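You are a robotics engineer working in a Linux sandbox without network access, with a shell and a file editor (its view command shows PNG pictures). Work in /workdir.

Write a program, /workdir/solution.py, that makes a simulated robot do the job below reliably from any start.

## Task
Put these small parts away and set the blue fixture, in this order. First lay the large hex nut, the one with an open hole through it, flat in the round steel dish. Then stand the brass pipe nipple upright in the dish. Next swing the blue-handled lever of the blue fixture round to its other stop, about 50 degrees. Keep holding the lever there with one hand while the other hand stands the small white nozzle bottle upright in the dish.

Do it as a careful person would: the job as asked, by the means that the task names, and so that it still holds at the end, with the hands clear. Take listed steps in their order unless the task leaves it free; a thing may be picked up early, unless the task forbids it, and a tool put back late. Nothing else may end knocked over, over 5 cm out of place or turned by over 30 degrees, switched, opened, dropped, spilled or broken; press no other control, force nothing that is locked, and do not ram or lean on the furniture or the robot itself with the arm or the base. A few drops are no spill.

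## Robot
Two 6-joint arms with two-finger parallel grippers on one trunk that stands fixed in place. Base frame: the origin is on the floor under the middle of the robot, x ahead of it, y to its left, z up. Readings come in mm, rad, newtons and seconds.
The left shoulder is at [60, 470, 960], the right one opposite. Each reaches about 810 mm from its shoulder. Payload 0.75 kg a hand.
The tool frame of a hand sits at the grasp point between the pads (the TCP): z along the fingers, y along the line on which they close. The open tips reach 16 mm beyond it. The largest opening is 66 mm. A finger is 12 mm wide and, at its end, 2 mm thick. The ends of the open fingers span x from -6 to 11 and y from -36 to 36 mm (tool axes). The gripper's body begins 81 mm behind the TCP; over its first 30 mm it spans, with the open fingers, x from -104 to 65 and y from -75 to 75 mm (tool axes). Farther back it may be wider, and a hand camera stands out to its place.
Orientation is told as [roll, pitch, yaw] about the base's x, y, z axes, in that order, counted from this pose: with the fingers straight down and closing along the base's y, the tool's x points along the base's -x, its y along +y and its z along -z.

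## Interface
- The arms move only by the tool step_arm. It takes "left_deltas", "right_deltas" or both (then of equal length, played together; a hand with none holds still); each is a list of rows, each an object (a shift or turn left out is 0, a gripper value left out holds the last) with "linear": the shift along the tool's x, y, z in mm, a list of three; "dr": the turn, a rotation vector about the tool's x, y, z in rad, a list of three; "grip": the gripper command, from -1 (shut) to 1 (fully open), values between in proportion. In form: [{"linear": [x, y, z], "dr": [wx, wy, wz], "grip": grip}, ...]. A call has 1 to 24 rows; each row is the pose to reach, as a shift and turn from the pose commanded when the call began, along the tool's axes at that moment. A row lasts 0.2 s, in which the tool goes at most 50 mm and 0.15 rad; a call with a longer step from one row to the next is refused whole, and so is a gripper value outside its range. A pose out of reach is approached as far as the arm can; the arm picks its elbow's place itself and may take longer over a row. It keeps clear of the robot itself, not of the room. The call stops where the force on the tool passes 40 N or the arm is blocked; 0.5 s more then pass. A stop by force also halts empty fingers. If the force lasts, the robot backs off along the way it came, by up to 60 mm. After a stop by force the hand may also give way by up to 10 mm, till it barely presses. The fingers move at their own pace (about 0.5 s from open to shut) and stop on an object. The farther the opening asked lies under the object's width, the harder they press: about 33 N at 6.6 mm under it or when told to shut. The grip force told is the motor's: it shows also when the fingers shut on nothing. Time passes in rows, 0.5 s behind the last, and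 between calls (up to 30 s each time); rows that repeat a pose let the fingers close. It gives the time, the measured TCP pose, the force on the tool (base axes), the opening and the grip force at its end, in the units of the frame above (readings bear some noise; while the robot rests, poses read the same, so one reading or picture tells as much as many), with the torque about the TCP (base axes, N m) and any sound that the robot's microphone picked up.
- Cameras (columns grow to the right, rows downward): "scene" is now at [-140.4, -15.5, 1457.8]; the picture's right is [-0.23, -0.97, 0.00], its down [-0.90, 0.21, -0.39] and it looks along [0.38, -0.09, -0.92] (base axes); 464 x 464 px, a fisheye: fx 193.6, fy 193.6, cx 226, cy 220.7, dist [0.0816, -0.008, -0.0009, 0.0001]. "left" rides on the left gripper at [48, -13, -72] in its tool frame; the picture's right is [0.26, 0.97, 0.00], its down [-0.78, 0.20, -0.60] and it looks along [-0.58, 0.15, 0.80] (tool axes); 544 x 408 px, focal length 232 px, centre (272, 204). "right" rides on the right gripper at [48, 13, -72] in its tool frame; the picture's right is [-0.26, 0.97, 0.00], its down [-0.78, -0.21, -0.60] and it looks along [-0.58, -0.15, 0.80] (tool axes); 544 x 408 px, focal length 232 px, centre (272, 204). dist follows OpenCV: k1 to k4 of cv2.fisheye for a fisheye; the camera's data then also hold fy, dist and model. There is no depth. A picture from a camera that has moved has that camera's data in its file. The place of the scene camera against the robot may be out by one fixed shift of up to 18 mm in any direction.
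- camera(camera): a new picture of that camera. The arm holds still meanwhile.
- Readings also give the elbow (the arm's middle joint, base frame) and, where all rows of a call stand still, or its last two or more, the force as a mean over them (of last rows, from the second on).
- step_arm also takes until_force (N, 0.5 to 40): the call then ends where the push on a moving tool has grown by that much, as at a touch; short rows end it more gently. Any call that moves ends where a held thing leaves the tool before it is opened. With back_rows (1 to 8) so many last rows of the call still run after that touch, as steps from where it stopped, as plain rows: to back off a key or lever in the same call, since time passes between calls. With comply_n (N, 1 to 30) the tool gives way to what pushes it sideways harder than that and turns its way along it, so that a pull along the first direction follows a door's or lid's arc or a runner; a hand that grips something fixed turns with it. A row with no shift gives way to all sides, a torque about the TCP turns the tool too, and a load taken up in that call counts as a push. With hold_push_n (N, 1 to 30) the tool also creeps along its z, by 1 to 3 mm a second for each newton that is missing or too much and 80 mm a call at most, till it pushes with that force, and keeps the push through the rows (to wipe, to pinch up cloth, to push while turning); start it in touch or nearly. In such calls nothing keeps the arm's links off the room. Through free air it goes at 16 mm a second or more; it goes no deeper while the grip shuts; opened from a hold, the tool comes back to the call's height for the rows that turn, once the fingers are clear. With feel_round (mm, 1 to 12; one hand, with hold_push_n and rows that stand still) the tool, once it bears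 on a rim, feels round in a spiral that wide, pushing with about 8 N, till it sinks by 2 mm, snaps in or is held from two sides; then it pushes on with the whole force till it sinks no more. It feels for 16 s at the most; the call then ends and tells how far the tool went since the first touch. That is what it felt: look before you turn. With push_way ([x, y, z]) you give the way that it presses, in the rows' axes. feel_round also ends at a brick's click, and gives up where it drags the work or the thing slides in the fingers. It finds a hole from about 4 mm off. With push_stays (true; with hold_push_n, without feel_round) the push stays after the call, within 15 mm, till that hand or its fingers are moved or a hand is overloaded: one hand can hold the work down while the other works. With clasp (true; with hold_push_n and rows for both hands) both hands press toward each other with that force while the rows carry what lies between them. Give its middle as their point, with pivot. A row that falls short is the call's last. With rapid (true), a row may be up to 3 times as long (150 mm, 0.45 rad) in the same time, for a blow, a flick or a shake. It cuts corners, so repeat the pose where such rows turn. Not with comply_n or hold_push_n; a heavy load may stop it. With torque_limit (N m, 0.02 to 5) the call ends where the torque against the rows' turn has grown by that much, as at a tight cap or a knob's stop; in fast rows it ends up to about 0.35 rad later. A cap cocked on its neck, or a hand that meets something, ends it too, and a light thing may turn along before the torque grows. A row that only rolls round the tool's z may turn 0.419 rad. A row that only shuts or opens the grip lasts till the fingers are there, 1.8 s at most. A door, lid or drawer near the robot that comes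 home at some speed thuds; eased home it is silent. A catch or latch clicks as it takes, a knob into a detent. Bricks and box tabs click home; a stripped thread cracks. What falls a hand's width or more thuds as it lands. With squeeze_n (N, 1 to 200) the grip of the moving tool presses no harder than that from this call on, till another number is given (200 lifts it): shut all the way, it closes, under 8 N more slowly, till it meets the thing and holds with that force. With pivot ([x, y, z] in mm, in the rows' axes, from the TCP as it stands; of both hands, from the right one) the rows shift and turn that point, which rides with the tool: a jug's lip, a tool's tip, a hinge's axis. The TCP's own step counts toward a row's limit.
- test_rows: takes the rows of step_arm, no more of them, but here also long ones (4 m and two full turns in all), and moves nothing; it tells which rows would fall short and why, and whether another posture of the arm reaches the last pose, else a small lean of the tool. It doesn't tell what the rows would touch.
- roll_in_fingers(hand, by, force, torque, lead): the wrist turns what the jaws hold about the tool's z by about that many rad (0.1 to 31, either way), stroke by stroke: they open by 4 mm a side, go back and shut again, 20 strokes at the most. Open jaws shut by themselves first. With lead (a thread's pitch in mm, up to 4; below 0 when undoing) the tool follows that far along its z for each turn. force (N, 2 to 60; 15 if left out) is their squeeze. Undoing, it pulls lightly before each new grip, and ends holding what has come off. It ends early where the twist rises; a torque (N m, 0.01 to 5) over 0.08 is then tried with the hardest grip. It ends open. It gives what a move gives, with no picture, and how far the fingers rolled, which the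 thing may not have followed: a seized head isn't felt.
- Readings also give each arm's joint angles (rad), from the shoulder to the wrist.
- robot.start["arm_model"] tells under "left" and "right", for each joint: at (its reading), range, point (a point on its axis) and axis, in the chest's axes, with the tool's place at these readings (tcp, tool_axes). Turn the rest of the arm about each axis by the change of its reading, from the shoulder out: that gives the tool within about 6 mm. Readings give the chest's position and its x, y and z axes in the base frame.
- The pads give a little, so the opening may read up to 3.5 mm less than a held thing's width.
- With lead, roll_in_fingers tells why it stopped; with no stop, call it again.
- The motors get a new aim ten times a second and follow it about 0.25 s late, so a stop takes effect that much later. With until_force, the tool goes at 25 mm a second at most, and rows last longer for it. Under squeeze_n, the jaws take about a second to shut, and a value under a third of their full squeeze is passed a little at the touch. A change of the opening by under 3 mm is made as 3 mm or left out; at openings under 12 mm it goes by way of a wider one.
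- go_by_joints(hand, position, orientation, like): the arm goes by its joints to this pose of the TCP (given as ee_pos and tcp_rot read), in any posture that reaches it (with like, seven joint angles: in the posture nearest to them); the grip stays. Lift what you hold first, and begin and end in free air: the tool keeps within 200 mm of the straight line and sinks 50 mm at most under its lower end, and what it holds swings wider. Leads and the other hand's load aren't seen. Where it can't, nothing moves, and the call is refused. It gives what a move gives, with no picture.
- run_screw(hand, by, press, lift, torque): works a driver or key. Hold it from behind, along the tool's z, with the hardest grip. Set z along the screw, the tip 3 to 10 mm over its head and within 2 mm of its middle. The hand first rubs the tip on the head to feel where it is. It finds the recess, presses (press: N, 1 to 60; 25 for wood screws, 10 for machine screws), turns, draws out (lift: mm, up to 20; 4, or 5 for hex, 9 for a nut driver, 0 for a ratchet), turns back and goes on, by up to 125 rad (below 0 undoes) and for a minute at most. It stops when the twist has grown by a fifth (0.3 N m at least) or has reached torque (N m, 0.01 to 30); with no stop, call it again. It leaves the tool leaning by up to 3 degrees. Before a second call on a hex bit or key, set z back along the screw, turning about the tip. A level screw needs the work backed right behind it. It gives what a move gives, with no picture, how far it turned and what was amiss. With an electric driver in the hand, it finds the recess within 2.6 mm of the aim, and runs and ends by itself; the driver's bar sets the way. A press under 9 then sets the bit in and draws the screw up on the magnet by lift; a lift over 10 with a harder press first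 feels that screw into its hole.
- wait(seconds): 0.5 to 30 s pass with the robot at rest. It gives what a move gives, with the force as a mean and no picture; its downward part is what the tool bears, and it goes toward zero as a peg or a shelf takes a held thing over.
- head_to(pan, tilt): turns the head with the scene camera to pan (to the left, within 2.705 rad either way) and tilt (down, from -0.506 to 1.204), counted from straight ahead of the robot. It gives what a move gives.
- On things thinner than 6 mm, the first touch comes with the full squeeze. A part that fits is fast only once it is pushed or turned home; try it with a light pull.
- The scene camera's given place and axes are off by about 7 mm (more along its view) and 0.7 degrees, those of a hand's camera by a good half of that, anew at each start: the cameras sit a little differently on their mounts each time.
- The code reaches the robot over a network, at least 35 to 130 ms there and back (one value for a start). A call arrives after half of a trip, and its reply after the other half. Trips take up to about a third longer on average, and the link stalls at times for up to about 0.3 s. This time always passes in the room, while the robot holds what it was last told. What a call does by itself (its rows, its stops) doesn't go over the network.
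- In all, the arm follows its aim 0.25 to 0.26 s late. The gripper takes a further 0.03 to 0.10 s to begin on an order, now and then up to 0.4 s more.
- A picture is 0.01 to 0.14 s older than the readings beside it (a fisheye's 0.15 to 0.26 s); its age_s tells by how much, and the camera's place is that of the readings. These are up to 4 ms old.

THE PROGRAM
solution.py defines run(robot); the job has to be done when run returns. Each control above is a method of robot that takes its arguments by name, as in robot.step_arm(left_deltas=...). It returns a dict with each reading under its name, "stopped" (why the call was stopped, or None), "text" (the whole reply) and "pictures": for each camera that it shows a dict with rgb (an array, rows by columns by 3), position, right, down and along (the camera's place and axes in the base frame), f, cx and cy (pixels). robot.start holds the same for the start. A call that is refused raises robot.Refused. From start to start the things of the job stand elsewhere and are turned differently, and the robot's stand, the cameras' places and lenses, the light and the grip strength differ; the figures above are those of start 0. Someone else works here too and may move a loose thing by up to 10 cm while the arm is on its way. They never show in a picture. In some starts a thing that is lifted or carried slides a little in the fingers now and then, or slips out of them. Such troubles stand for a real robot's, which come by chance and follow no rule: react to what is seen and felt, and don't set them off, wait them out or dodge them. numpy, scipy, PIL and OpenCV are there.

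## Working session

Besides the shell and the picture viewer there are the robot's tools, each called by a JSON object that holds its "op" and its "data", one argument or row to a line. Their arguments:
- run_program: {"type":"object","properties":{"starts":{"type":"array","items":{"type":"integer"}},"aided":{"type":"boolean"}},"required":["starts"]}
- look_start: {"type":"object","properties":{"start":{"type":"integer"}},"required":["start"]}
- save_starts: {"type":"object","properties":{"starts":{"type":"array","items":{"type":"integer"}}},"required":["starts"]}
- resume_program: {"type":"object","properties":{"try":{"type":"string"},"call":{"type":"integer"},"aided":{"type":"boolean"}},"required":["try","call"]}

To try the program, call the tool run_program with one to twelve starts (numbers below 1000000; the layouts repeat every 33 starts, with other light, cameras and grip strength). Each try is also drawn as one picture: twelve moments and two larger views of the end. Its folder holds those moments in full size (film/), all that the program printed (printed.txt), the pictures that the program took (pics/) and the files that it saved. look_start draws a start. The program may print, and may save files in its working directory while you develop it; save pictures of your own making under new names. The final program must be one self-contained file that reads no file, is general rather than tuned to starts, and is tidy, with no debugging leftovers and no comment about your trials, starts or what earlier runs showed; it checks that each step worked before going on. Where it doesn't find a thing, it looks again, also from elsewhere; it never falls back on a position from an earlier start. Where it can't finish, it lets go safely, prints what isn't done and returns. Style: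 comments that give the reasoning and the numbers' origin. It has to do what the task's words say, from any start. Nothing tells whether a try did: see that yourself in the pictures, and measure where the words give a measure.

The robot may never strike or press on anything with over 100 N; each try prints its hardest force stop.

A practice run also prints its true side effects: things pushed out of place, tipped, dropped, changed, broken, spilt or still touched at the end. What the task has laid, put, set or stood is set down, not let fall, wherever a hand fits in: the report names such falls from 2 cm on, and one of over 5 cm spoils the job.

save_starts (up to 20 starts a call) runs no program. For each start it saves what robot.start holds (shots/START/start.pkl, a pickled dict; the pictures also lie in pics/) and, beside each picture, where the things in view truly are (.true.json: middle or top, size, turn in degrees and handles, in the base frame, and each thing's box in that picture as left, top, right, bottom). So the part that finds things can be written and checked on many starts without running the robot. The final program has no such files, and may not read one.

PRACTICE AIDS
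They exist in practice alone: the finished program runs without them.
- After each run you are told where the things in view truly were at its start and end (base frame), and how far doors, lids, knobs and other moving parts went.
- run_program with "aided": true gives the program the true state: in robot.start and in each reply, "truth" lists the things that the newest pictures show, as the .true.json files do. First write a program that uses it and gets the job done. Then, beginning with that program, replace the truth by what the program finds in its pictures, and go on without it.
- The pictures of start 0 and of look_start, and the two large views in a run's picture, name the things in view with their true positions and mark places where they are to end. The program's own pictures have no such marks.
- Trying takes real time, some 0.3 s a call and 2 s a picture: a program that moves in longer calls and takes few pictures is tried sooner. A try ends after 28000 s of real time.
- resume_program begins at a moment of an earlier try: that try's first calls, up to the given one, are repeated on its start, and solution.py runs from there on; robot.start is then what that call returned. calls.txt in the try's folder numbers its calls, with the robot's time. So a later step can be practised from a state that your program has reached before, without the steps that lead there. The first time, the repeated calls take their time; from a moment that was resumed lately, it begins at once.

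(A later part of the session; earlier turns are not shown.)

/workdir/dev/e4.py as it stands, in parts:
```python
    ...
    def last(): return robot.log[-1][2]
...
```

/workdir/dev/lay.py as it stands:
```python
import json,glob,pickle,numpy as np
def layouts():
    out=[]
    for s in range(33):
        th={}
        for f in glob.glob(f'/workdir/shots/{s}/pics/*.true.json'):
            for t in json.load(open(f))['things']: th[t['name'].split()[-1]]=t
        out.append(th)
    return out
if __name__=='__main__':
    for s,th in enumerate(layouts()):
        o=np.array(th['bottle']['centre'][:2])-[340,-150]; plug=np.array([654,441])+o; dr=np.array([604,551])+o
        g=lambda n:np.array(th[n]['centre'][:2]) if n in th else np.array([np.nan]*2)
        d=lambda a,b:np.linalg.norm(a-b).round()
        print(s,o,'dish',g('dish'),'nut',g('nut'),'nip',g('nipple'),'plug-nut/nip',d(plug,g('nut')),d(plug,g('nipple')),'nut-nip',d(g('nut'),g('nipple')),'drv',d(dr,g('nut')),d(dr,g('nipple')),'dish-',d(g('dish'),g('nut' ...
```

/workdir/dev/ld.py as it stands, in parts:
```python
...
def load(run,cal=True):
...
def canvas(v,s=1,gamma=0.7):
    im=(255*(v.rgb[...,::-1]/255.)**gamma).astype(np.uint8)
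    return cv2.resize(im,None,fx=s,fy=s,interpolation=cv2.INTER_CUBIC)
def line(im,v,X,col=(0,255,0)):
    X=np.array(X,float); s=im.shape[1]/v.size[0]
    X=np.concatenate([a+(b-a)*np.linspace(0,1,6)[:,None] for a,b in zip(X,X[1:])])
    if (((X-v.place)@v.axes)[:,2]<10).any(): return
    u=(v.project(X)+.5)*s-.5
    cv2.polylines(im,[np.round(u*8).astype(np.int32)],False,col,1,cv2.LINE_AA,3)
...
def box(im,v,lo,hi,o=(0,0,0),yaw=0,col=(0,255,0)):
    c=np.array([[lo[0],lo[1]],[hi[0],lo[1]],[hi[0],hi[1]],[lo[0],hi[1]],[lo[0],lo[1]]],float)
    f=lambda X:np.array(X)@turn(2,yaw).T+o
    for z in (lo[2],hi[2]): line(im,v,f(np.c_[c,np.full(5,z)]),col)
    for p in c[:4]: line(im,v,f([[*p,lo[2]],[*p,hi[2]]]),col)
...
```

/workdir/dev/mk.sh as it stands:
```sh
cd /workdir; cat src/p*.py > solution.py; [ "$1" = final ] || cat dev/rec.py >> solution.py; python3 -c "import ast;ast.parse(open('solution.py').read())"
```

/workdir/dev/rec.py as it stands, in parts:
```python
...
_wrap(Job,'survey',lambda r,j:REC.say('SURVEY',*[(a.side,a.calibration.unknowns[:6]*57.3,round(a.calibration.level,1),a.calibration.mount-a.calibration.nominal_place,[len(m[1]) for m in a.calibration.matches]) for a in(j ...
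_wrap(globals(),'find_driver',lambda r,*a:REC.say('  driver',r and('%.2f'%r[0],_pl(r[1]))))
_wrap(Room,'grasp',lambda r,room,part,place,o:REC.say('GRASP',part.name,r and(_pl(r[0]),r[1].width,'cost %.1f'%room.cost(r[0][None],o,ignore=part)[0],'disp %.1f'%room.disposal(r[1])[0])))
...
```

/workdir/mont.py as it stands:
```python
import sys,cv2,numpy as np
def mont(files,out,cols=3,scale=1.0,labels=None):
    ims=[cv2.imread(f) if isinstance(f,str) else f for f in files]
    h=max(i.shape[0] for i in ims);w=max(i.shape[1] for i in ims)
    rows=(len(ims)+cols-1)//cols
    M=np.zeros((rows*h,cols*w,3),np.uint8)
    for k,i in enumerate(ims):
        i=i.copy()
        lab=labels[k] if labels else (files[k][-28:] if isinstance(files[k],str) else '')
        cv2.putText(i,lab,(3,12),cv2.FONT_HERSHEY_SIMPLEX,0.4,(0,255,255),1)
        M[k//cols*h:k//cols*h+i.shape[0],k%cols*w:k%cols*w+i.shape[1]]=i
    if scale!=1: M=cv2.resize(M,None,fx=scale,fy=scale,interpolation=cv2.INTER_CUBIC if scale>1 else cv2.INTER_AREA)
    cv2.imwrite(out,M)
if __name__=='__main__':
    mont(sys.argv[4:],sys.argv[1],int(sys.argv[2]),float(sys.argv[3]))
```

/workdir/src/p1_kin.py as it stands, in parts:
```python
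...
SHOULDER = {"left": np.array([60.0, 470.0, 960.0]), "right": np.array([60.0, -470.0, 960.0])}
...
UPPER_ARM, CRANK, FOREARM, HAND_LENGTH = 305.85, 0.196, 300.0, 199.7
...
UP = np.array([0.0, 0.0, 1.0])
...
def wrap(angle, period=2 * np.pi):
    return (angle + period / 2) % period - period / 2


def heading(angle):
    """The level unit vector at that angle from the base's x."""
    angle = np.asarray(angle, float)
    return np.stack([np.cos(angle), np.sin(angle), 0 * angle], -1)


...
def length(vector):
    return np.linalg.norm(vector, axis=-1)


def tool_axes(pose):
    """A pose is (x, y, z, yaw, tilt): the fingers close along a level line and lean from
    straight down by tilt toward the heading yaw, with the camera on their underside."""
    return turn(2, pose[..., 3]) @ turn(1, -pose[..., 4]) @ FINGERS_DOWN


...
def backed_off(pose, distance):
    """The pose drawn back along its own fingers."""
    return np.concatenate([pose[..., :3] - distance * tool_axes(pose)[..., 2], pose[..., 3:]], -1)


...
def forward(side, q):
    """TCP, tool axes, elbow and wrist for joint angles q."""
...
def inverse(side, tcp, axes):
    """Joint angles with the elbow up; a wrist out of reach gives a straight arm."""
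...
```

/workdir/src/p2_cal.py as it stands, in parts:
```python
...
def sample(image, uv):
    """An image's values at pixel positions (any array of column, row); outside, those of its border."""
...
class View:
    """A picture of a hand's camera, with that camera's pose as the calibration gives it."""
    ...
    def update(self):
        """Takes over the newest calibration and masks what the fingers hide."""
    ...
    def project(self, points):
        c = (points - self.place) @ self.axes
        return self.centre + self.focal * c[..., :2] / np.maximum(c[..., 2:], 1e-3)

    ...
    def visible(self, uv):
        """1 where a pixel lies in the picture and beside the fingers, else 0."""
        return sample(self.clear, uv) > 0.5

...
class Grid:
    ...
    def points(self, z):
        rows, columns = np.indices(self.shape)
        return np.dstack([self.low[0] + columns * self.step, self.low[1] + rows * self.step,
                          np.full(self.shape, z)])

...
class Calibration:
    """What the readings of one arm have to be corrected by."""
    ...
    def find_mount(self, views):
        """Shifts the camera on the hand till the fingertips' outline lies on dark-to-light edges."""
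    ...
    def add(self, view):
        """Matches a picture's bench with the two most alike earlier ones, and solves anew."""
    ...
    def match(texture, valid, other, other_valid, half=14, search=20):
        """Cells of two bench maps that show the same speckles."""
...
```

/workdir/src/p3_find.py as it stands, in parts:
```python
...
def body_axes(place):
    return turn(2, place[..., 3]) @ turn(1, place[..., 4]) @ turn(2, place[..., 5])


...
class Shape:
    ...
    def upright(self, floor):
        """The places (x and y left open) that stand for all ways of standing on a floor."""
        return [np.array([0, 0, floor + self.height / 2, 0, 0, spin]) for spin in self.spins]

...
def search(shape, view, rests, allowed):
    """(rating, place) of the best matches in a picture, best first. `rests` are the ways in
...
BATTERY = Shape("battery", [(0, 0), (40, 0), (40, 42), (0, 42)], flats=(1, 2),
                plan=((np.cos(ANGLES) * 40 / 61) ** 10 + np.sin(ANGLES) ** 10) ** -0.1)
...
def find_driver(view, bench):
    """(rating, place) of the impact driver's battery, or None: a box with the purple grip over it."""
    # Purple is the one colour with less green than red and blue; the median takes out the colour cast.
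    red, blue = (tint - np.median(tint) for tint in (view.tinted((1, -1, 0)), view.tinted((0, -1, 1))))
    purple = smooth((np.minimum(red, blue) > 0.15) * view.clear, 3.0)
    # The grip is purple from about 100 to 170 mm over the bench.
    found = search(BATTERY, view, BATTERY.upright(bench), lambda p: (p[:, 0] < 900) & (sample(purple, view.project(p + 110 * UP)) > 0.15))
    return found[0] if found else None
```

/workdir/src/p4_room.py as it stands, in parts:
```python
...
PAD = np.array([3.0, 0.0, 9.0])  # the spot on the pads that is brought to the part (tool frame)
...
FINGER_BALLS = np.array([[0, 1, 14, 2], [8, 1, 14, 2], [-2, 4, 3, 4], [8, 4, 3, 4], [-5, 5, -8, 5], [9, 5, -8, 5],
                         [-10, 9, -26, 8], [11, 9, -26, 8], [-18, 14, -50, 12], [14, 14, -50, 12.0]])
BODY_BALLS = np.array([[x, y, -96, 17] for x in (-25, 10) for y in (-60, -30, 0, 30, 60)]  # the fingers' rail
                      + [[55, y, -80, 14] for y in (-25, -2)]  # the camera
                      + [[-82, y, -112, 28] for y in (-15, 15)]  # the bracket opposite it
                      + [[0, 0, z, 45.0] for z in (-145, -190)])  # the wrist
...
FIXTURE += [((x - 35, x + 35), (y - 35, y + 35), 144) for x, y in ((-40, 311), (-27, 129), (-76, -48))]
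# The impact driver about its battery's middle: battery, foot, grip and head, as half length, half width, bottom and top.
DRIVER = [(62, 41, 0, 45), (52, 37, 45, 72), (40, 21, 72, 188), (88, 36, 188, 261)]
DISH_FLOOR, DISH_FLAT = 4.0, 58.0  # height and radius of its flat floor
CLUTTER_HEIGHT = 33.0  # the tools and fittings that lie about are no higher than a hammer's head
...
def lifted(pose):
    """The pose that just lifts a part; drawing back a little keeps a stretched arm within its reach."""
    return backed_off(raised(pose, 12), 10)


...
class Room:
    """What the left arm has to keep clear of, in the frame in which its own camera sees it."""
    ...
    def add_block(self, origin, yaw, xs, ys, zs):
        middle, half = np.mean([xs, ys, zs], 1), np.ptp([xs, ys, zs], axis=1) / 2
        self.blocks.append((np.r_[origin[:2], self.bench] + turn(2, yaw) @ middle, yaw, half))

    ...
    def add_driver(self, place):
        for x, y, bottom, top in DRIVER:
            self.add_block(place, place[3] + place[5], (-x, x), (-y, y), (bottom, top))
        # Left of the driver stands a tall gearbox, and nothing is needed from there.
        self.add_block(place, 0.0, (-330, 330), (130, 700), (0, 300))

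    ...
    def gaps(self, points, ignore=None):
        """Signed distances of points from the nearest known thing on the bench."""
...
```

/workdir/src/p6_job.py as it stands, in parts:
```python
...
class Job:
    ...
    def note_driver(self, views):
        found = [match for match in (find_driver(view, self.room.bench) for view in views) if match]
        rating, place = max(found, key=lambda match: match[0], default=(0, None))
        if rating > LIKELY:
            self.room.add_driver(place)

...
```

```bash
cd /workdir && cat > dev/d5.py <<'E'
exec(open('/workdir/dev/ld.py').read())
exec(open('/workdir/dev/lay.py').read().split("if __name__")[0])
th=layouts()[12]; o=np.r_[np.array(th['bottle']['centre'][:2])-[340,-150],0]
R=Room(Calibration('left')); R.roughness[:]=0
R.add_driver(np.r_[np.array([613,547,901])+o,0,0,np.radians(-22)])
c=np.array(th['nipple']['centre'],float)
def info(p,op=51):
    A=tool_axes(p); q=inverse('left',p[:3],A); _,_,el,wr=forward('left',q)
    f=FINGER_BALLS+[0,op/2,0,0]; balls=np.concatenate([f,f*[1,-1,1,1],BODY_BALLS])
    C=np.r_[p[:3]+balls[:,:3]@A.T,wr+(el-wr)*np.linspace(0,.8,5)[:,None]]; r=np.r_[balls[:,3],[42]*5]
    g=R.gaps(C)-r; return '%4.0f(%2d)r%.0f'%(g.min(),g.argmin(),length(p[:3]-HAND_LENGTH*A[:,2]-SHOULDER['left']))
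for yaw in (30,35,40,45,50):
  for tilt in (46,50,54,58,62):
    p=np.r_[c+[0,0,16],np.radians([yaw,tilt])]; p[:3]-=tool_axes(p)@PAD
    print(yaw,tilt,*[info(x) for x in (p,backed_off(p,20),backed_off(p,45),backed_off(p,110),lifted(p))])
E
python3 dev/d5.py
```

```text
30 46    6(34)r602    3(29)r594   -2(29)r584   -8(33)r564   -3(34)r600
30 50    9(29)r593   -0(29)r584   -7(33)r573    4(33)r549    4(29)r590
30 54    7(29)r584   -2(29)r574  -14(33)r562   15(24)r534    2(29)r581
30 58    2(29)r576   -8(33)r565  -15(33)r552   24(24)r521   -3(33)r572
30 62   -4(29)r569  -12(33)r557   -9(33)r543   27( 5)r509   -9(33)r565
35 46   12(34)r611    8(29)r603    4(33)r595   -1(33)r578    4(34)r609
35 50   12(29)r602    7(29)r594   -2(33)r584   11(33)r564    8(29)r600
35 54   10(29)r594    2(33)r585   -8(33)r574   23(33)r551    7(33)r591
35 58    4(29)r587   -3(33)r577   -7(33)r565   35(33)r539    1(33)r583
35 62   -2(29)r580   -6(33)r570   -1(33)r557   35( 3)r528   -4(33)r576
40 46   18(34)r620   15(29)r614    8(24)r607    7(33)r593   11(34)r619
40 50   17(29)r612   11(33)r605    3(33)r597   18(33)r580   15(33)r611
40 54   13(29)r605    6(33)r597   -0(33)r588   30(33)r569   10(33)r603
40 58    7(29)r598    2(33)r590    1(33)r580   43(33)r558    6(33)r596
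40 62    2(29)r592    1(33)r583    7(33)r572   44( 3)r548    1(33)r589
45 46   23(29)r630   19(33)r625    8(24)r619   15(33)r609   19(34)r630
45 50   21(33)r623   15(33)r617    8(33)r611   26(33)r598   18(33)r622
45 54   16(29)r617   11(33)r610    7(33)r603   37(33)r588   14(33)r615
45 58   11(29)r611    8(33)r604   10(33)r595   50(33)r578   10(33)r609
45 62    8(29)r606    8(33)r598   15(33)r589   52( 3)r570    7(33)r603
50 46   27(33)r641   22(33)r637   10(24)r633   24(33)r626   20(24)r641
50 50   24(33)r635   19(33)r630   14(33)r625   34(33)r617   21(33)r635
50 54   21(29)r629   16(33)r624   14(33)r618   45(33)r608   18(33)r628
50 58   18(29)r624   14(33)r618   18(33)r612   57(33)r600   15(33)r623
50 62   16(29)r620   15(33)r613   23(33)r606   62( 3)r593   14(33)r618
```

```bash
cd /workdir && cat > dev/d6.py <<'E'
exec(open('/workdir/dev/ld.py').read())
log=pickle.load(open('/workdir/runs/012_start14/log.pkl','rb'))
C=Calibration('left'); V=[]; last=log[0][2]
for i,(n,k,r) in enumerate(log):
    if 'left_width' in r: last=r
    if n=='camera' and 'left' in r['pictures']: V.append(View(r['pictures']['left'],C,last['left_width'])); V[-1].call=i
C.find_mount(V[:5])
for v in V[:7]: C.add(v)
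for v in V: v.update()
best=max((find_driver(v,C.level) or (0,None) for v in V[2:7]),key=lambda m:m[0]); print(best); p=best[1]
ims=[];lab=[]
for v in V:
    h=np.r_[p[:2],1105]; c=(h-v.place)@v.axes
    if c[2]>20 and v.visible(v.project(h[None]))[0] :
        im=canvas(v,1)
        for x,y,b,t in DRIVER: box(im,v,(-x,-y,b),(x,y,t),np.r_[p[:2],C.level],p[3]+p[5])
        ims.append((length(c),im,str(v.call)))
ims.sort(key=lambda t:t[0]); print([(round(t[0]),t[2]) for t in ims])
mont([t[1] for t in ims[:6]],'v/a.png',3,1.0,[t[2] for t in ims[:6]])
E
python3 dev/d6.py
```

```text
(np.float64(0.5436408056015186), array([618.8, 597.7, 901.8,   0. ,   0. ,   2.8]))
[(378, '10'), (401, '8'), (429, '12')]
```

View /workdir/v/a.png

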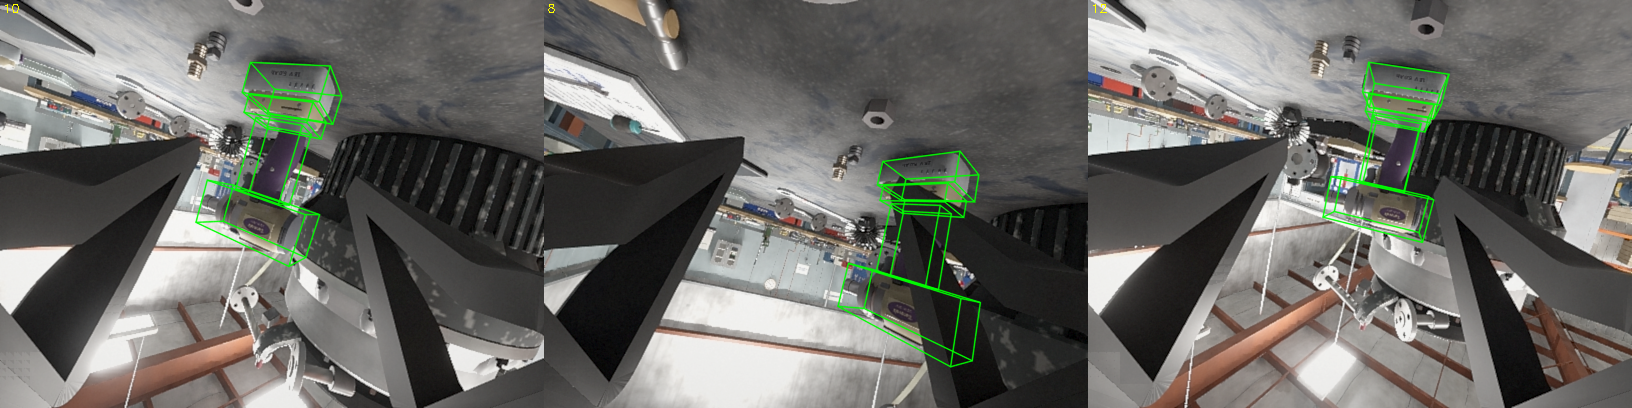

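```bash
cd /workdir && cat >> dev/d6.py <<'E'
out=[]
yaw=p[3]+p[5]+np.pi
for v in V:
    if v.call in (10,12):
        # side elevation in the driver's own vertical plane
        xs,zs=np.meshgrid(np.arange(-120,120,0.4),np.arange(290,-10,-0.4))
        P=np.r_[p[:2],C.level]+xs[...,None]*heading(yaw)+zs[...,None]*UP
        im=sample(canvas(v,1),v.project(P)).copy()
        for x in range(-120,120,20): cv2.line(im,(int((x+120)/.4),0),(int((x+120)/.4),749),(0,255,0) if x else (0,0,255),1)
        for z in range(0,290,20): cv2.line(im,(0,int((290-z)/.4)),(599,int((290-z)/.4)),(0,255,0) if z%100 else (0,0,255),1)
        out.append(im)
cv2.imwrite('v/a.png',np.hstack(out))
E
python3 dev/d6.py
```

```text
(np.float64(0.5436408056015186), array([618.8, 597.7, 901.8,   0. ,   0. ,   2.8]))
[(378, '10'), (401, '8'), (429, '12')]
```

View /workdir/v/a.png

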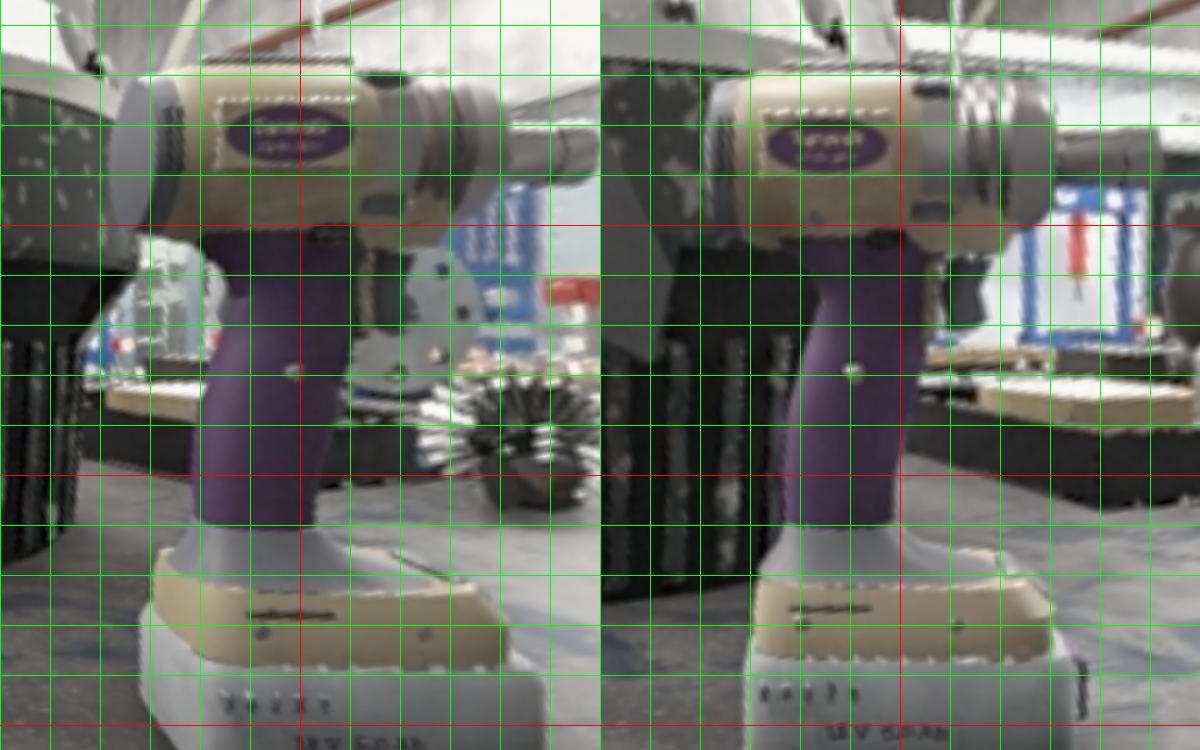

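```bash
cd /workdir && python3 - <<'E'
def sub(f,a,b):
    s=open(f).read(); assert s.count(a)==1,(f,a,s.count(a)); open(f,'w').write(s.replace(a,b))
f='src/p4_room.py'
sub(f,'''# The impact driver about its battery's middle: battery, foot, grip and head, as half length, half width, bottom and top.
DRIVER = [(62, 41, 0, 45), (52, 37, 45, 72), (40, 21, 72, 188), (88, 36, 188, 261)]
''','''# The impact driver's blocks about its battery's middle (back and front, half width, bottom and top):
# battery, foot, grip, trigger, the round head as two crossed blocks, and the socket.
DRIVER = [((-62, 62), 41, (0, 45)), ((-58, 55), 37, (45, 72)), ((-48, 15), 21, (72, 200)), ((0, 40), 14, (155, 200)),
          ((-78, 58), 33, (210, 246)), ((-78, 58), 22, (194, 262)), ((58, 102), 13, (215, 241))]
''')
sub(f,'''        for x, y, bottom, top in DRIVER:
            self.add_block(place, place[3] + place[5], (-x, x), (-y, y), (bottom, top))
''','''        for xs, y, zs in DRIVER:
            self.add_block(place, place[3] + place[5], xs, (-y, y), zs)
''')
f='src/p3_find.py'
s=open(f).read()
a=s.index("    # The grip is purple from about")
s=s[:a]+'''
    def over_battery(points):  # the grip is purple from about 100 to 170 mm over the bench
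        return sample(purple, view.project(points + 100 * UP))

    found = search(BATTERY, view, BATTERY.upright(bench), lambda p: (p[:, 0] < 900) & (over_battery(p) > 0.15))
    if not found:
        return 0, None
    rating, place = found[0]
    # The grip stands over the battery's rear half, which tells where the nose points.
    ahead, behind = over_battery(place[:3] + np.outer([30, -30], body_axes(place)[:, 0]))
    return rating, place + np.r_[np.zeros(5), np.pi * (ahead > behind)]


'''
s=s.replace('''"""(rating, place) of the impact driver's battery, or None: a box''','''"""(rating, place) of the impact driver's battery: a box''')
open(f,'w').write(s)
sub('src/p6_job.py','''        found = [match for match in (find_driver(view, self.room.bench) for view in views) if match]
        rating, place = max(found, key=lambda match: match[0], default=(0, None))
''','''        rating, place = max((find_driver(view, self.room.bench) for view in views), key=lambda match: match[0])
''')
E
python3 dev/d5.py | head -15; python3 dev/d2.py 12 14 16 18 28 8
cat > dev/d7.py <<'E'
exec(open('/workdir/dev/ld.py').read())
for run in sys.argv[1:]:
    log=pickle.load(open(f'/workdir/runs/{run}/log.pkl','rb'))
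    C=Calibration('left'); V=[]; last=log[0][2]; T={}
    for i,(n,k,r) in enumerate(log):
        if 'left_width' in r: last=r
        for t in r.get('truth') or []: T[t['name']]=t
        if n=='camera' and 'left' in r['pictures'] and i<16: V.append(View(r['pictures']['left'],C,last['left_width'])); V[-1].call=i
    C.find_mount(V[:5])
    for v in V[:7]: C.add(v)
    print(run,T.get('battery pack',{}).get('centre'),*['%.2f (%.0f %.0f %.0f)'%(r,p[0],p[1],np.degrees(wrap(p[3]+p[5]))) if r else '-' for r,p in (find_driver(v,C.level) for v in V[2:7])])
E
python3 dev/d7.py 012_start2 012_start4 012_start6 012_start8 012_start13 012_start14 011_start1 011_start3 011_start5 010_start0
```

```text
30 46   18(33)r602    3(33)r594  -12(33)r584    0(24)r564    5(33)r600
30 50   14(29)r593   -0(33)r584  -10(33)r573   12(24)r549   -0(33)r590
30 54    8(29)r584    1(33)r574   -1(33)r562   20(33)r534   -3(33)r581
30 58    1(29)r576    6(33)r565    7(24)r552   29(33)r521   -1(33)r572
30 62   -6(29)r569    3(29)r557    9( 9)r543   26( 3)r509    5(33)r565
35 46   19(33)r611    5(33)r603   -7(33)r595   11(24)r578    6(33)r609
35 50   15(29)r602    2(33)r594   -4(33)r584   23(24)r564    2(33)r600
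35 54    9(29)r594    4(33)r585    4(33)r574   30(33)r551    0(33)r591
35 58    2(29)r587   10(33)r577   15(33)r565   37( 3)r539    3(33)r583
35 62   -4(29)r580    3(29)r570   14( 9)r557   33( 3)r528    9(33)r576
40 46   20(33)r620    7(33)r614   -2(33)r607   22(24)r593    8(33)r619
40 50   17(29)r612    5(33)r605    2(33)r597   33(24)r580    5(33)r611
40 54   11(29)r605    8(33)r597   10(33)r588   40(33)r569    4(33)r603
40 58    5(29)r598   14(29)r590   20(33)r580   44( 3)r558    7(33)r596
40 62   -1(29)r592    8(29)r583   21( 9)r572   41( 3)r548   12(29)r589
8 nut -33/-3 w32 c5 d5 h55 | nip 16/46 w20 c0 d3 h57 | bot -68/52 w28 c4 d15 h124 5s
12 nut -35/37 w32 c9 d13 h63 | nip 36/57 w20 c14 d6 h78 | bot -68/52 w28 c4 d10 h223 5s
14 nut 9/-6 w32 c5 d5 h55 | nip 34/37 w20 c0 d2 h80 | bot -68/32 w28 c0 d4 h126 4s
16 nut 3/32 w32 c7 d7 h66 | nip 18/40 w20 c0 d1 h145 | bot -68/52 w28 c4 d10 h223 4s
18 nut -4/6 w32 c6 d5 h55 | nip 42/52 w20 c1 d5 h89 | bot -60/23 w28 c0 d3 h102 5s
28 nut 31/29 w32 c9 d6 h55 | nip 18/46 w20 c0 d2 h80 | bot -68/54 w28 c1 d14 h98 4s
012_start2 [613.0, 597.0, 901.0] 0.51 (617 602 -32) 0.16 (537 545 -56) 0.49 (624 606 -19) 0.52 (620 608 -21) 0.23 (566 522 -29)
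012_start4 [613.0, 647.0, 901.0] - - 0.50 (612 653 -19) 0.54 (611 660 -21) 0.16 (531 525 13)
012_start6 [613.0, 597.0, 901.0] 0.33 (577 576 -13) 0.14 (463 506 128) 0.51 (617 606 -21) 0.51 (614 608 -21) 0.22 (552 536 173)
012_start8 [613.0, 497.0, 901.0] 0.18 (524 469 117) 0.48 (614 515 -20) 0.34 (594 505 -55) 0.59 (612 518 -26) 0.16 (525 415 -151)
012_start13 [613.0, 647.0, 901.0] - 0.22 (469 535 160) 0.49 (622 651 -21) 0.53 (618 654 -22) 0.18 (529 490 -3)
012_start14 [613.0, 597.0, 901.0] - - 0.53 (624 593 -22) 0.54 (619 598 -21) 0.15 (528 467 6)
011_start1 [613.0, 497.0, 901.0] 0.16 (516 457 114) 0.49 (621 490 -23) 0.51 (619 489 -23) 0.63 (617 494 -25) 0.18 (553 417 -38)
011_start3 [613.0, 497.0, 901.0] - 0.47 (616 487 -21) 0.48 (615 486 -22) 0.65 (613 491 -24) 0.18 (534 416 10)
011_start5 [613.0, 597.0, 901.0] 0.46 (605 597 -32) 0.18 (450 494 137) 0.53 (615 604 -21) 0.51 (614 606 -27) 0.26 (566 537 -24)
010_start0 [613.0, 547.0, 901.0] 0.20 (527 487 109) - 0.52 (622 539 -22) 0.59 (619 544 -25) 0.16 (519 424 -178)
```

```bash
cd /workdir && sed -i "s/REC.say('  driver',r and('%.2f'%r\[0\],_pl(r\[1\])))/r[0]>.3 and REC.say('  driver','%.2f'%r[0],_pl(r[1]))/" dev/rec.py && sh dev/mk.sh && grep -n "driver" dev/rec.py
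```

```text
51:_wrap(globals(),'find_driver',lambda r,*a:r[0]>.3 and REC.say('  driver','%.2f'%r[0],_pl(r[1])))
```

{"op": "run_program", "data": {
  "starts": [12,15,16,17,18,25,28,31],
  "aided": true
}}

```text
start 12: the program ran to its end; ended at 658 s after 252 calls; force stops 2, the hardest at 40 N; side effects: none; picture: runs/013_start12/film.png
truly, at the start (base frame, mm): heavy hex nut middle [706.0, 205.0, 888.0], turned -166.0 degrees; steel sorting dish middle [473.0, 253.0, 901.0], turned 99.0 degrees; brass pipe nipple middle [774.0, 453.0, 903.0], turned -76.0 degrees; blue holding fixture swing arm middle [527.0, -458.0, 896.0], turned to 0.0 degrees (shut 0.0, open 50.0); thread lock bottle middle [340.0, -200.0, 1002.0], turned 90.0 degrees; impact driver middle [604.0, 501.0, 1031.0], turned -22.0 degrees; gearbox housing middle [577.0, 917.0, 1226.0], turned 90.0 degrees; battery pack middle [613.0, 497.0, 901.0], turned -22.0 degrees; impact driver socket middle [681.0, 470.0, 1105.0], turned to 0.0 degrees (shut 0.0, open 360.0); hammer middle [565.0, -20.0, 896.0], turned 94.0 degrees
truly, at the end (base frame, mm): heavy hex nut middle [499.0, 268.0, 892.0], turned -112.0 degrees; steel sorting dish middle [473.0, 253.0, 901.0], turned 99.0 degrees; brass pipe nipple middle [474.0, 219.0, 907.0], turned -169.0 degrees; blue holding fixture swing arm middle [553.0, -397.0, 896.0], turned to 50.0 degrees (shut 0.0, open 50.0); thread lock bottle middle [457.0, 264.0, 921.0], turned 68.0 degrees; hammer middle [565.0, -20.0, 896.0], turned 94.0 degrees; pipe plug middle [654.0, 391.0, 894.0], turned -10.0 degrees; impact driver middle [604.0, 501.0, 1031.0], turned -22.0 degrees; battery pack middle [613.0, 497.0,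 901.0], turned -22.0 degrees; small combination spanner middle [820.0, -99.0, 899.0], turned 110.0 degrees; build record pad middle [870.0, -100.0, 888.0], turned 98.0 degrees
truly, parts that move: blue holding fixture swing arm turns from 0 (shut) to 50 (open) degrees: 0 at the start, 0 to 50 on the way, 50 at the end; impact driver socket turns from 0 (shut) to 360 (open) degrees: 0 at the start, 0 to 0 on the way, 0 at the end; impact driver trigger slides from 0 (shut) to 6 (open) mm: -0 at the start, -0 to -0 on the way, -0 at the end; impact driver battery catch turns from 0 (shut) to 12 (open) degrees: -0 at the start, -0 to -0 on the way, -0 at the end
STOP 39 stopped in row 4 (left hand): the force on the tool passed its limit a
SETBACK 39 the left arm was stopped
STOP 41 stopped in row 4 (left hand): the force on the tool passed its limit a
SETBACK 67 the nipple is not where it was
SETBACK 169 the nipple can't be found
The nut, the nipple and the bottle are in the dish, and the lever is at its other stop.
cpu 298 calls 253 t 658.2

start 15: the program ran to its end; ended at 295 s after 169 calls; force stops 0; side effects: none; picture: runs/013_start15/film.png
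truly, at the start (base frame, mm): heavy hex nut middle [604.0, 381.0, 888.0], turned 5.0 degrees; steel sorting dish middle [441.0, 264.0, 901.0], turned 118.0 degrees; blue holding fixture swing arm middle [527.0, -458.0, 896.0], turned to 0.0 degrees (shut 0.0, open 50.0); thread lock bottle middle [340.0, -200.0, 1002.0], turned 90.0 degrees; impact driver middle [604.0, 501.0, 1031.0], turned -22.0 degrees; gearbox housing middle [577.0, 917.0, 1226.0], turned 90.0 degrees; battery pack middle [613.0, 497.0, 901.0], turned -22.0 degrees; hammer middle [565.0, -20.0, 896.0], turned 94.0 degrees
truly, at the end (base frame, mm): heavy hex nut middle [556.0, 273.0, 892.0], turned -8.0 degrees; steel sorting dish middle [538.0, 261.0, 901.0], turned 117.0 degrees; brass pipe nipple middle [527.0, 232.0, 907.0], turned -104.0 degrees; blue holding fixture swing arm middle [553.0, -397.0, 896.0], turned to 50.0 degrees (shut 0.0, open 50.0); thread lock bottle middle [508.0, 273.0, 921.0], turned 99.0 degrees; pipe plug middle [654.0, 391.0, 894.0], turned -10.0 degrees; hammer middle [565.0, -20.0, 896.0], turned 94.0 degrees; impact driver middle [604.0, 501.0, 1031.0], turned -22.0 degrees; battery pack middle [613.0, 497.0, 901.0], turned -22.0 degrees; impact driver battery catch middle [672.0, 473.0, 904.0], turned to -0.0 degrees (shut 0.0, open 12.0); small combination spanner middle [820.0, -99.0, 899.0], turned 110.0 degrees; build record pad middle [870.0, -100.0, 888.0], turned 98.0 degrees
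truly, parts that move: blue holding fixture swing arm turns from 0 (shut) to 50 (open) degrees: 0 at the start, 0 to 50 on the way, 50 at the end; impact driver trigger slides from 0 (shut) to 6 (open) mm: -0 at the start, -0 to -0 on the way, -0 at the end; impact driver socket turns from 0 (shut) to 360 (open) degrees: 0 at the start, 0 to 0 on the way, 0 at the end; impact driver battery catch turns from 0 (shut) to 12 (open) degrees: -0 at the start, -0 to -0 on the way, -0 at the end
The nut, the nipple and the bottle are in the dish, and the lever is at its other stop.
cpu 46 calls 170 t 295.2

start 16: the program ran to its end; ended at 224 s after 132 calls; force stops 0; side effects: none; picture: runs/013_start16/film.png
truly, at the start (base frame, mm): heavy hex nut middle [657.0, 206.0, 888.0], turned -177.0 degrees; steel sorting dish middle [456.0, 269.0, 901.0], turned -69.0 degrees; brass pipe nipple middle [733.0, 391.0, 903.0], turned -27.0 degrees; blue holding fixture swing arm middle [527.0, -458.0, 896.0], turned to 0.0 degrees (shut 0.0, open 50.0); thread lock bottle middle [340.0, -200.0, 1002.0], turned 90.0 degrees; impact driver middle [604.0, 501.0, 1031.0], turned -22.0 degrees; gearbox housing middle [577.0, 917.0, 1226.0], turned 90.0 degrees; battery pack middle [613.0, 497.0, 901.0], turned -22.0 degrees; hammer middle [565.0, -20.0, 896.0], turned 94.0 degrees; impact driver socket middle [681.0, 470.0, 1105.0], turned to 0.0 degrees (shut 0.0, open 360.0)
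truly, at the end (base frame, mm): heavy hex nut middle [485.0, 286.0, 892.0], turned -158.0 degrees; steel sorting dish middle [456.0, 269.0, 901.0], turned -69.0 degrees; brass pipe nipple middle [460.0, 238.0, 907.0], turned -39.0 degrees; blue holding fixture swing arm middle [553.0, -397.0, 896.0], turned to 50.0 degrees (shut 0.0, open 50.0); thread lock bottle middle [437.0, 280.0, 921.0], turned 86.0 degrees; hammer middle [565.0, -20.0, 896.0], turned 94.0 degrees; impact driver middle [604.0, 501.0, 1031.0], turned -22.0 degrees; battery pack middle [613.0, 497.0, 901.0], turned -22.0 degrees; small combination spanner middle [820.0, -99.0, 899.0], turned 110.0 degrees; build record pad middle [870.0, -100.0, 888.0], turned 98.0 degrees
truly, parts that move: blue holding fixture swing arm turns from 0 (shut) to 50 (open) degrees: 0 at the start, 0 to 50 on the way, 50 at the end; impact driver socket turns from 0 (shut) to 360 (open) degrees: 0 at the start, 0 to 0 on the way, 0 at the end; impact driver trigger slides from 0 (shut) to 6 (open) mm: -0 at the start, -0 to -0 on the way, -0 at the end; impact driver battery catch turns from 0 (shut) to 12 (open) degrees: -0 at the start, -0 to -0 on the way, -0 at the end
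The nut, the nipple and the bottle are in the dish, and the lever is at its other stop.
cpu 35 calls 133 t 223.6

start 17: the program ran to its end; ended at 376 s after 205 calls; force stops 0; side effects: none; picture: runs/013_start17/film.png
truly, at the start (base frame, mm): steel sorting dish middle [419.0, 373.0, 901.0], turned -1.0 degrees; brass pipe nipple middle [809.0, 433.0, 903.0], turned 99.0 degrees; blue holding fixture swing arm middle [528.0, -358.0, 896.0], turned to 0.0 degrees (shut 0.0, open 50.0); thread lock bottle middle [340.0, -100.0, 1002.0], turned 90.0 degrees; impact driver middle [604.0, 601.0, 1031.0], turned -22.0 degrees; battery pack middle [613.0, 597.0, 901.0], turned -22.0 degrees
truly, at the end (base frame, mm): heavy hex nut middle [422.0, 386.0, 892.0], turned 155.0 degrees; steel sorting dish middle [419.0, 373.0, 901.0], turned -1.0 degrees; brass pipe nipple middle [409.0, 342.0, 907.0], turned 110.0 degrees; blue holding fixture swing arm middle [553.0, -297.0, 896.0], turned to 50.0 degrees (shut 0.0, open 50.0); thread lock bottle middle [443.0, 350.0, 921.0], turned 108.0 degrees; hammer middle [565.0, 80.0, 896.0], turned 94.0 degrees; impact driver middle [604.0, 601.0, 1031.0], turned -22.0 degrees; pipe plug middle [654.0, 491.0, 894.0], turned -10.0 degrees; battery pack middle [613.0, 597.0, 901.0], turned -22.0 degrees; impact driver socket middle [681.0, 570.0, 1105.0], turned to 0.0 degrees (shut 0.0, open 360.0); small combination spanner middle [820.0, 1.0, 899.0], turned 110.0 degrees; build record pad middle [870.0, 0.0, 888.0], turned 98.0 degrees
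truly, parts that move: blue holding fixture swing arm turns from 0 (shut) to 50 (open) degrees: 0 at the start, 0 to 50 on the way, 50 at the end; impact driver trigger slides from 0 (shut) to 6 (open) mm: -0 at the start, -0 to -0 on the way, -0 at the end; impact driver socket turns from 0 (shut) to 360 (open) degrees: 0 at the start, 0 to 0 on the way, 0 at the end; impact driver battery catch turns from 0 (shut) to 12 (open) degrees: -0 at the start, -0 to -0 on the way, -0 at the end
SETBACK 35 the nut is not where it was
The nut, the nipple and the bottle are in the dish, and the lever is at its other stop.
cpu 57 calls 206 t 375.6

start 18: the program ran to its end; ended at 233 s after 135 calls; force stops 1, the hardest at 40 N; side effects: none; picture: runs/013_start18/film.png
truly, at the start (base frame, mm): heavy hex nut middle [605.0, 490.0, 888.0], turned 116.0 degrees; steel sorting dish middle [370.0, 336.0, 901.0], turned -159.0 degrees; brass pipe nipple middle [749.0, 574.0, 903.0], turned 42.0 degrees; blue holding fixture swing arm middle [527.0, -308.0, 896.0], turned to 0.0 degrees (shut 0.0, open 50.0); thread lock bottle middle [340.0, -50.0, 1002.0], turned 90.0 degrees; impact driver middle [604.0, 651.0, 1031.0], turned -22.0 degrees; battery pack middle [613.0, 647.0, 901.0], turned -22.0 degrees
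truly, at the end (base frame, mm): heavy hex nut middle [390.0, 348.0, 892.0], turned 100.0 degrees; steel sorting dish middle [370.0, 336.0, 901.0], turned -158.0 degrees; brass pipe nipple middle [357.0, 306.0, 907.0], turned 4.0 degrees; blue holding fixture swing arm middle [553.0, -247.0, 896.0], turned to 50.0 degrees (shut 0.0, open 50.0); thread lock bottle middle [340.0, 347.0, 921.0], turned 125.0 degrees; hammer middle [565.0, 130.0, 896.0], turned 94.0 degrees; impact driver middle [604.0, 651.0, 1031.0], turned -22.0 degrees; small combination spanner middle [820.0, 51.0, 899.0], turned 110.0 degrees; battery pack middle [613.0, 647.0, 901.0], turned -22.0 degrees; build record pad middle [870.0, 50.0, 888.0], turned 98.0 degrees; impact driver socket middle [681.0, 620.0, 1105.0], turned to 0.0 degrees (shut 0.0, open 360.0)
truly, parts that move: blue holding fixture swing arm turns from 0 (shut) to 50 (open) degrees: 0 at the start, 0 to 50 on the way, 50 at the end; impact driver trigger slides from 0 (shut) to 6 (open) mm: -0 at the start, -0 to -0 on the way, -0 at the end; impact driver socket turns from 0 (shut) to 360 (open) degrees: 0 at the start, 0 to 0 on the way, 0 at the end; impact driver battery catch turns from 0 (shut) to 12 (open) degrees: -0 at the start, -0 to -0 on the way, -0 at the end
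STOP 98 stopped in row 3 (right hand): the force on the tool passed its limit 
The nut, the nipple and the bottle are in the dish, and the lever is at its other stop.
cpu 48 calls 136 t 233.3

start 25: the program ran to its end; ended at 247 s after 144 calls; force stops 0; side effects: none; picture: runs/013_start25/film.png
truly, at the start (base frame, mm): steel sorting dish middle [362.0, 170.0, 901.0], turned 4.0 degrees; blue holding fixture swing arm middle [527.0, -358.0, 896.0], turned to 0.0 degrees (shut 0.0, open 50.0); thread lock bottle middle [340.0, -100.0, 1002.0], turned 90.0 degrees; impact driver middle [604.0, 601.0, 1031.0], turned -22.0 degrees; battery pack middle [613.0, 597.0, 901.0], turned -22.0 degrees
truly, at the end (base frame, mm): heavy hex nut middle [385.0, 176.0, 892.0], turned 138.0 degrees; steel sorting dish middle [362.0, 170.0, 901.0], turned 3.0 degrees; brass pipe nipple middle [340.0, 148.0, 907.0], turned 20.0 degrees; blue holding fixture swing arm middle [553.0, -297.0, 896.0], turned to 50.0 degrees (shut 0.0, open 50.0); thread lock bottle middle [340.0, 193.0, 921.0], turned 98.0 degrees; hammer middle [565.0, 80.0, 896.0], turned 94.0 degrees; small combination spanner middle [820.0, 1.0, 899.0], turned 110.0 degrees; build record pad middle [870.0, 0.0, 888.0], turned 98.0 degrees
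truly, parts that move: blue holding fixture swing arm turns from 0 (shut) to 50 (open) degrees: 0 at the start, 0 to 50 on the way, 50 at the end; impact driver trigger slides from 0 (shut) to 6 (open) mm: -0 at the start, -0 to -0 on the way, -0 at the end; impact driver socket turns from 0 (shut) to 360 (open) degrees: 0 at the start, 0 to 0 on the way, 0 at the end; impact driver battery catch turns from 0 (shut) to 12 (open) degrees: -0 at the start, -0 to -0 on the way, -0 at the end
SETBACK 35 the nut is not where it was
The nut, the nipple and the bottle are in the dish, and the lever is at its other stop.
cpu 42 calls 145 t 246.8

start 28: the program ran to its end; ended at 231 s after 133 calls; force stops 0; side effects: none; picture: runs/013_start28/film.png
truly, at the start (base frame, mm): heavy hex nut middle [647.0, 339.0, 888.0], turned -149.0 degrees; steel sorting dish middle [375.0, 116.0, 901.0], turned -23.0 degrees; brass pipe nipple middle [750.0, 402.0, 903.0], turned 71.0 degrees; blue holding fixture swing arm middle [528.0, -458.0, 896.0], turned to 0.0 degrees (shut 0.0, open 50.0); thread lock bottle middle [340.0, -200.0, 1002.0], turned 90.0 degrees; impact driver middle [604.0, 501.0, 1031.0], turned -22.0 degrees; battery pack middle [613.0, 497.0, 901.0], turned -22.0 degrees; gearbox housing middle [577.0, 917.0, 1226.0], turned 90.0 degrees
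truly, at the end (base frame, mm): heavy hex nut middle [398.0, 120.0, 892.0], turned 135.0 degrees; steel sorting dish middle [375.0, 116.0, 901.0], turned -23.0 degrees; brass pipe nipple middle [349.0, 94.0, 907.0], turned 19.0 degrees; blue holding fixture swing arm middle [554.0, -397.0, 896.0], turned to 50.0 degrees (shut 0.0, open 50.0); thread lock bottle middle [354.0, 142.0, 921.0], turned 13.0 degrees; hammer middle [565.0, -20.0, 896.0], turned 94.0 degrees; small combination spanner middle [820.0, -99.0, 899.0], turned 110.0 degrees; build record pad middle [870.0, -100.0, 888.0], turned 98.0 degrees; impact driver middle [604.0, 501.0, 1031.0], turned -22.0 degrees
truly, parts that move: blue holding fixture swing arm turns from 0 (shut) to 50 (open) degrees: 0 at the start, 0 to 50 on the way, 50 at the end; impact driver socket turns from 0 (shut) to 360 (open) degrees: 0 at the start, 0 to 0 on the way, 0 at the end; impact driver trigger slides from 0 (shut) to 6 (open) mm: -0 at the start, -0 to -0 on the way, -0 at the end; impact driver battery catch turns from 0 (shut) to 12 (open) degrees: -0 at the start, -0 to -0 on the way, -0 at the end
The nut, the nipple and the bottle are in the dish, and the lever is at its other stop.
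cpu 38 calls 134 t 231.4

start 31: the program ran to its end; ended at 293 s after 173 calls; force stops 8, the hardest at 40 N; side effects: none; picture: runs/013_start31/film.png
truly, at the start (base frame, mm): heavy hex nut middle [475.0, 366.0, 888.0], turned -158.0 degrees; steel sorting dish middle [371.0, 206.0, 901.0], turned 87.0 degrees; brass pipe nipple middle [819.0, 389.0, 903.0], turned 172.0 degrees; blue holding fixture swing arm middle [527.0, -408.0, 896.0], turned to 0.0 degrees (shut 0.0, open 50.0); thread lock bottle middle [340.0, -150.0, 1002.0], turned 90.0 degrees; hammer middle [565.0, 30.0, 896.0], turned 94.0 degrees
truly, at the end (base frame, mm): heavy hex nut middle [391.0, 214.0, 892.0], turned 141.0 degrees; steel sorting dish middle [371.0, 206.0, 901.0], turned 87.0 degrees; brass pipe nipple middle [347.0, 180.0, 907.0], turned -135.0 degrees; blue holding fixture swing arm middle [553.0, -347.0, 896.0], turned to 50.0 degrees (shut 0.0, open 50.0); thread lock bottle middle [347.0, 225.0, 921.0], turned 86.0 degrees; hammer middle [565.0, 30.0, 896.0], turned 94.0 degrees; pipe plug middle [654.0, 441.0, 894.0], turned -10.0 degrees; small combination spanner middle [820.0, -49.0, 899.0], turned 110.0 degrees; impact driver middle [604.0, 551.0, 1031.0], turned -22.0 degrees; battery pack middle [613.0, 547.0, 901.0], turned -22.0 degrees; build record pad middle [870.0, -50.0, 888.0], turned 98.0 degrees; impact driver socket middle [681.0, 520.0, 1105.0], turned to 0.0 degrees (shut 0.0, open 360.0)
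truly, parts that move: blue holding fixture swing arm turns from 0 (shut) to 50 (open) degrees: 0 at the start, 0 to 50 on the way, 50 at the end; impact driver socket turns from 0 (shut) to 360 (open) degrees: 0 at the start, 0 to 0 on the way, 0 at the end; impact driver trigger slides from 0 (shut) to 6 (open) mm: -0 at the start, -0 to -0 on the way, -0 at the end; impact driver battery catch turns from 0 (shut) to 12 (open) degrees: -0 at the start, -0 to -0 on the way, -0 at the end
STOP 64 stopped in row 3 (left hand): the force on the tool passed its limit a
STOP 65 stopped in row 3 (left hand): the force on the tool passed its limit a
SETBACK 65 the hand did not get to the nipple
STOP 78 stopped in row 3 (left hand): the force on the tool passed its limit a
STOP 79 stopped in row 3 (left hand): the force on the tool passed its limit a
SETBACK 79 the hand did not get to the nipple
STOP 92 stopped in row 3 (left hand): the force on the tool passed its limit a
STOP 93 stopped in row 3 (left hand): the force on the tool passed its limit a
STOP 94 stopped in row 3 (left hand): the force on the tool passed its limit a
SETBACK 94 the hand did not get to the nipple
STOP 108 stopped in row 4 (left hand): the force on the tool passed its limit a
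SETBACK 108 the left arm was stopped
The nut, the nipple and the bottle are in the dish, and the lever is at its other stop.
cpu 45 calls 174 t 292.5
```

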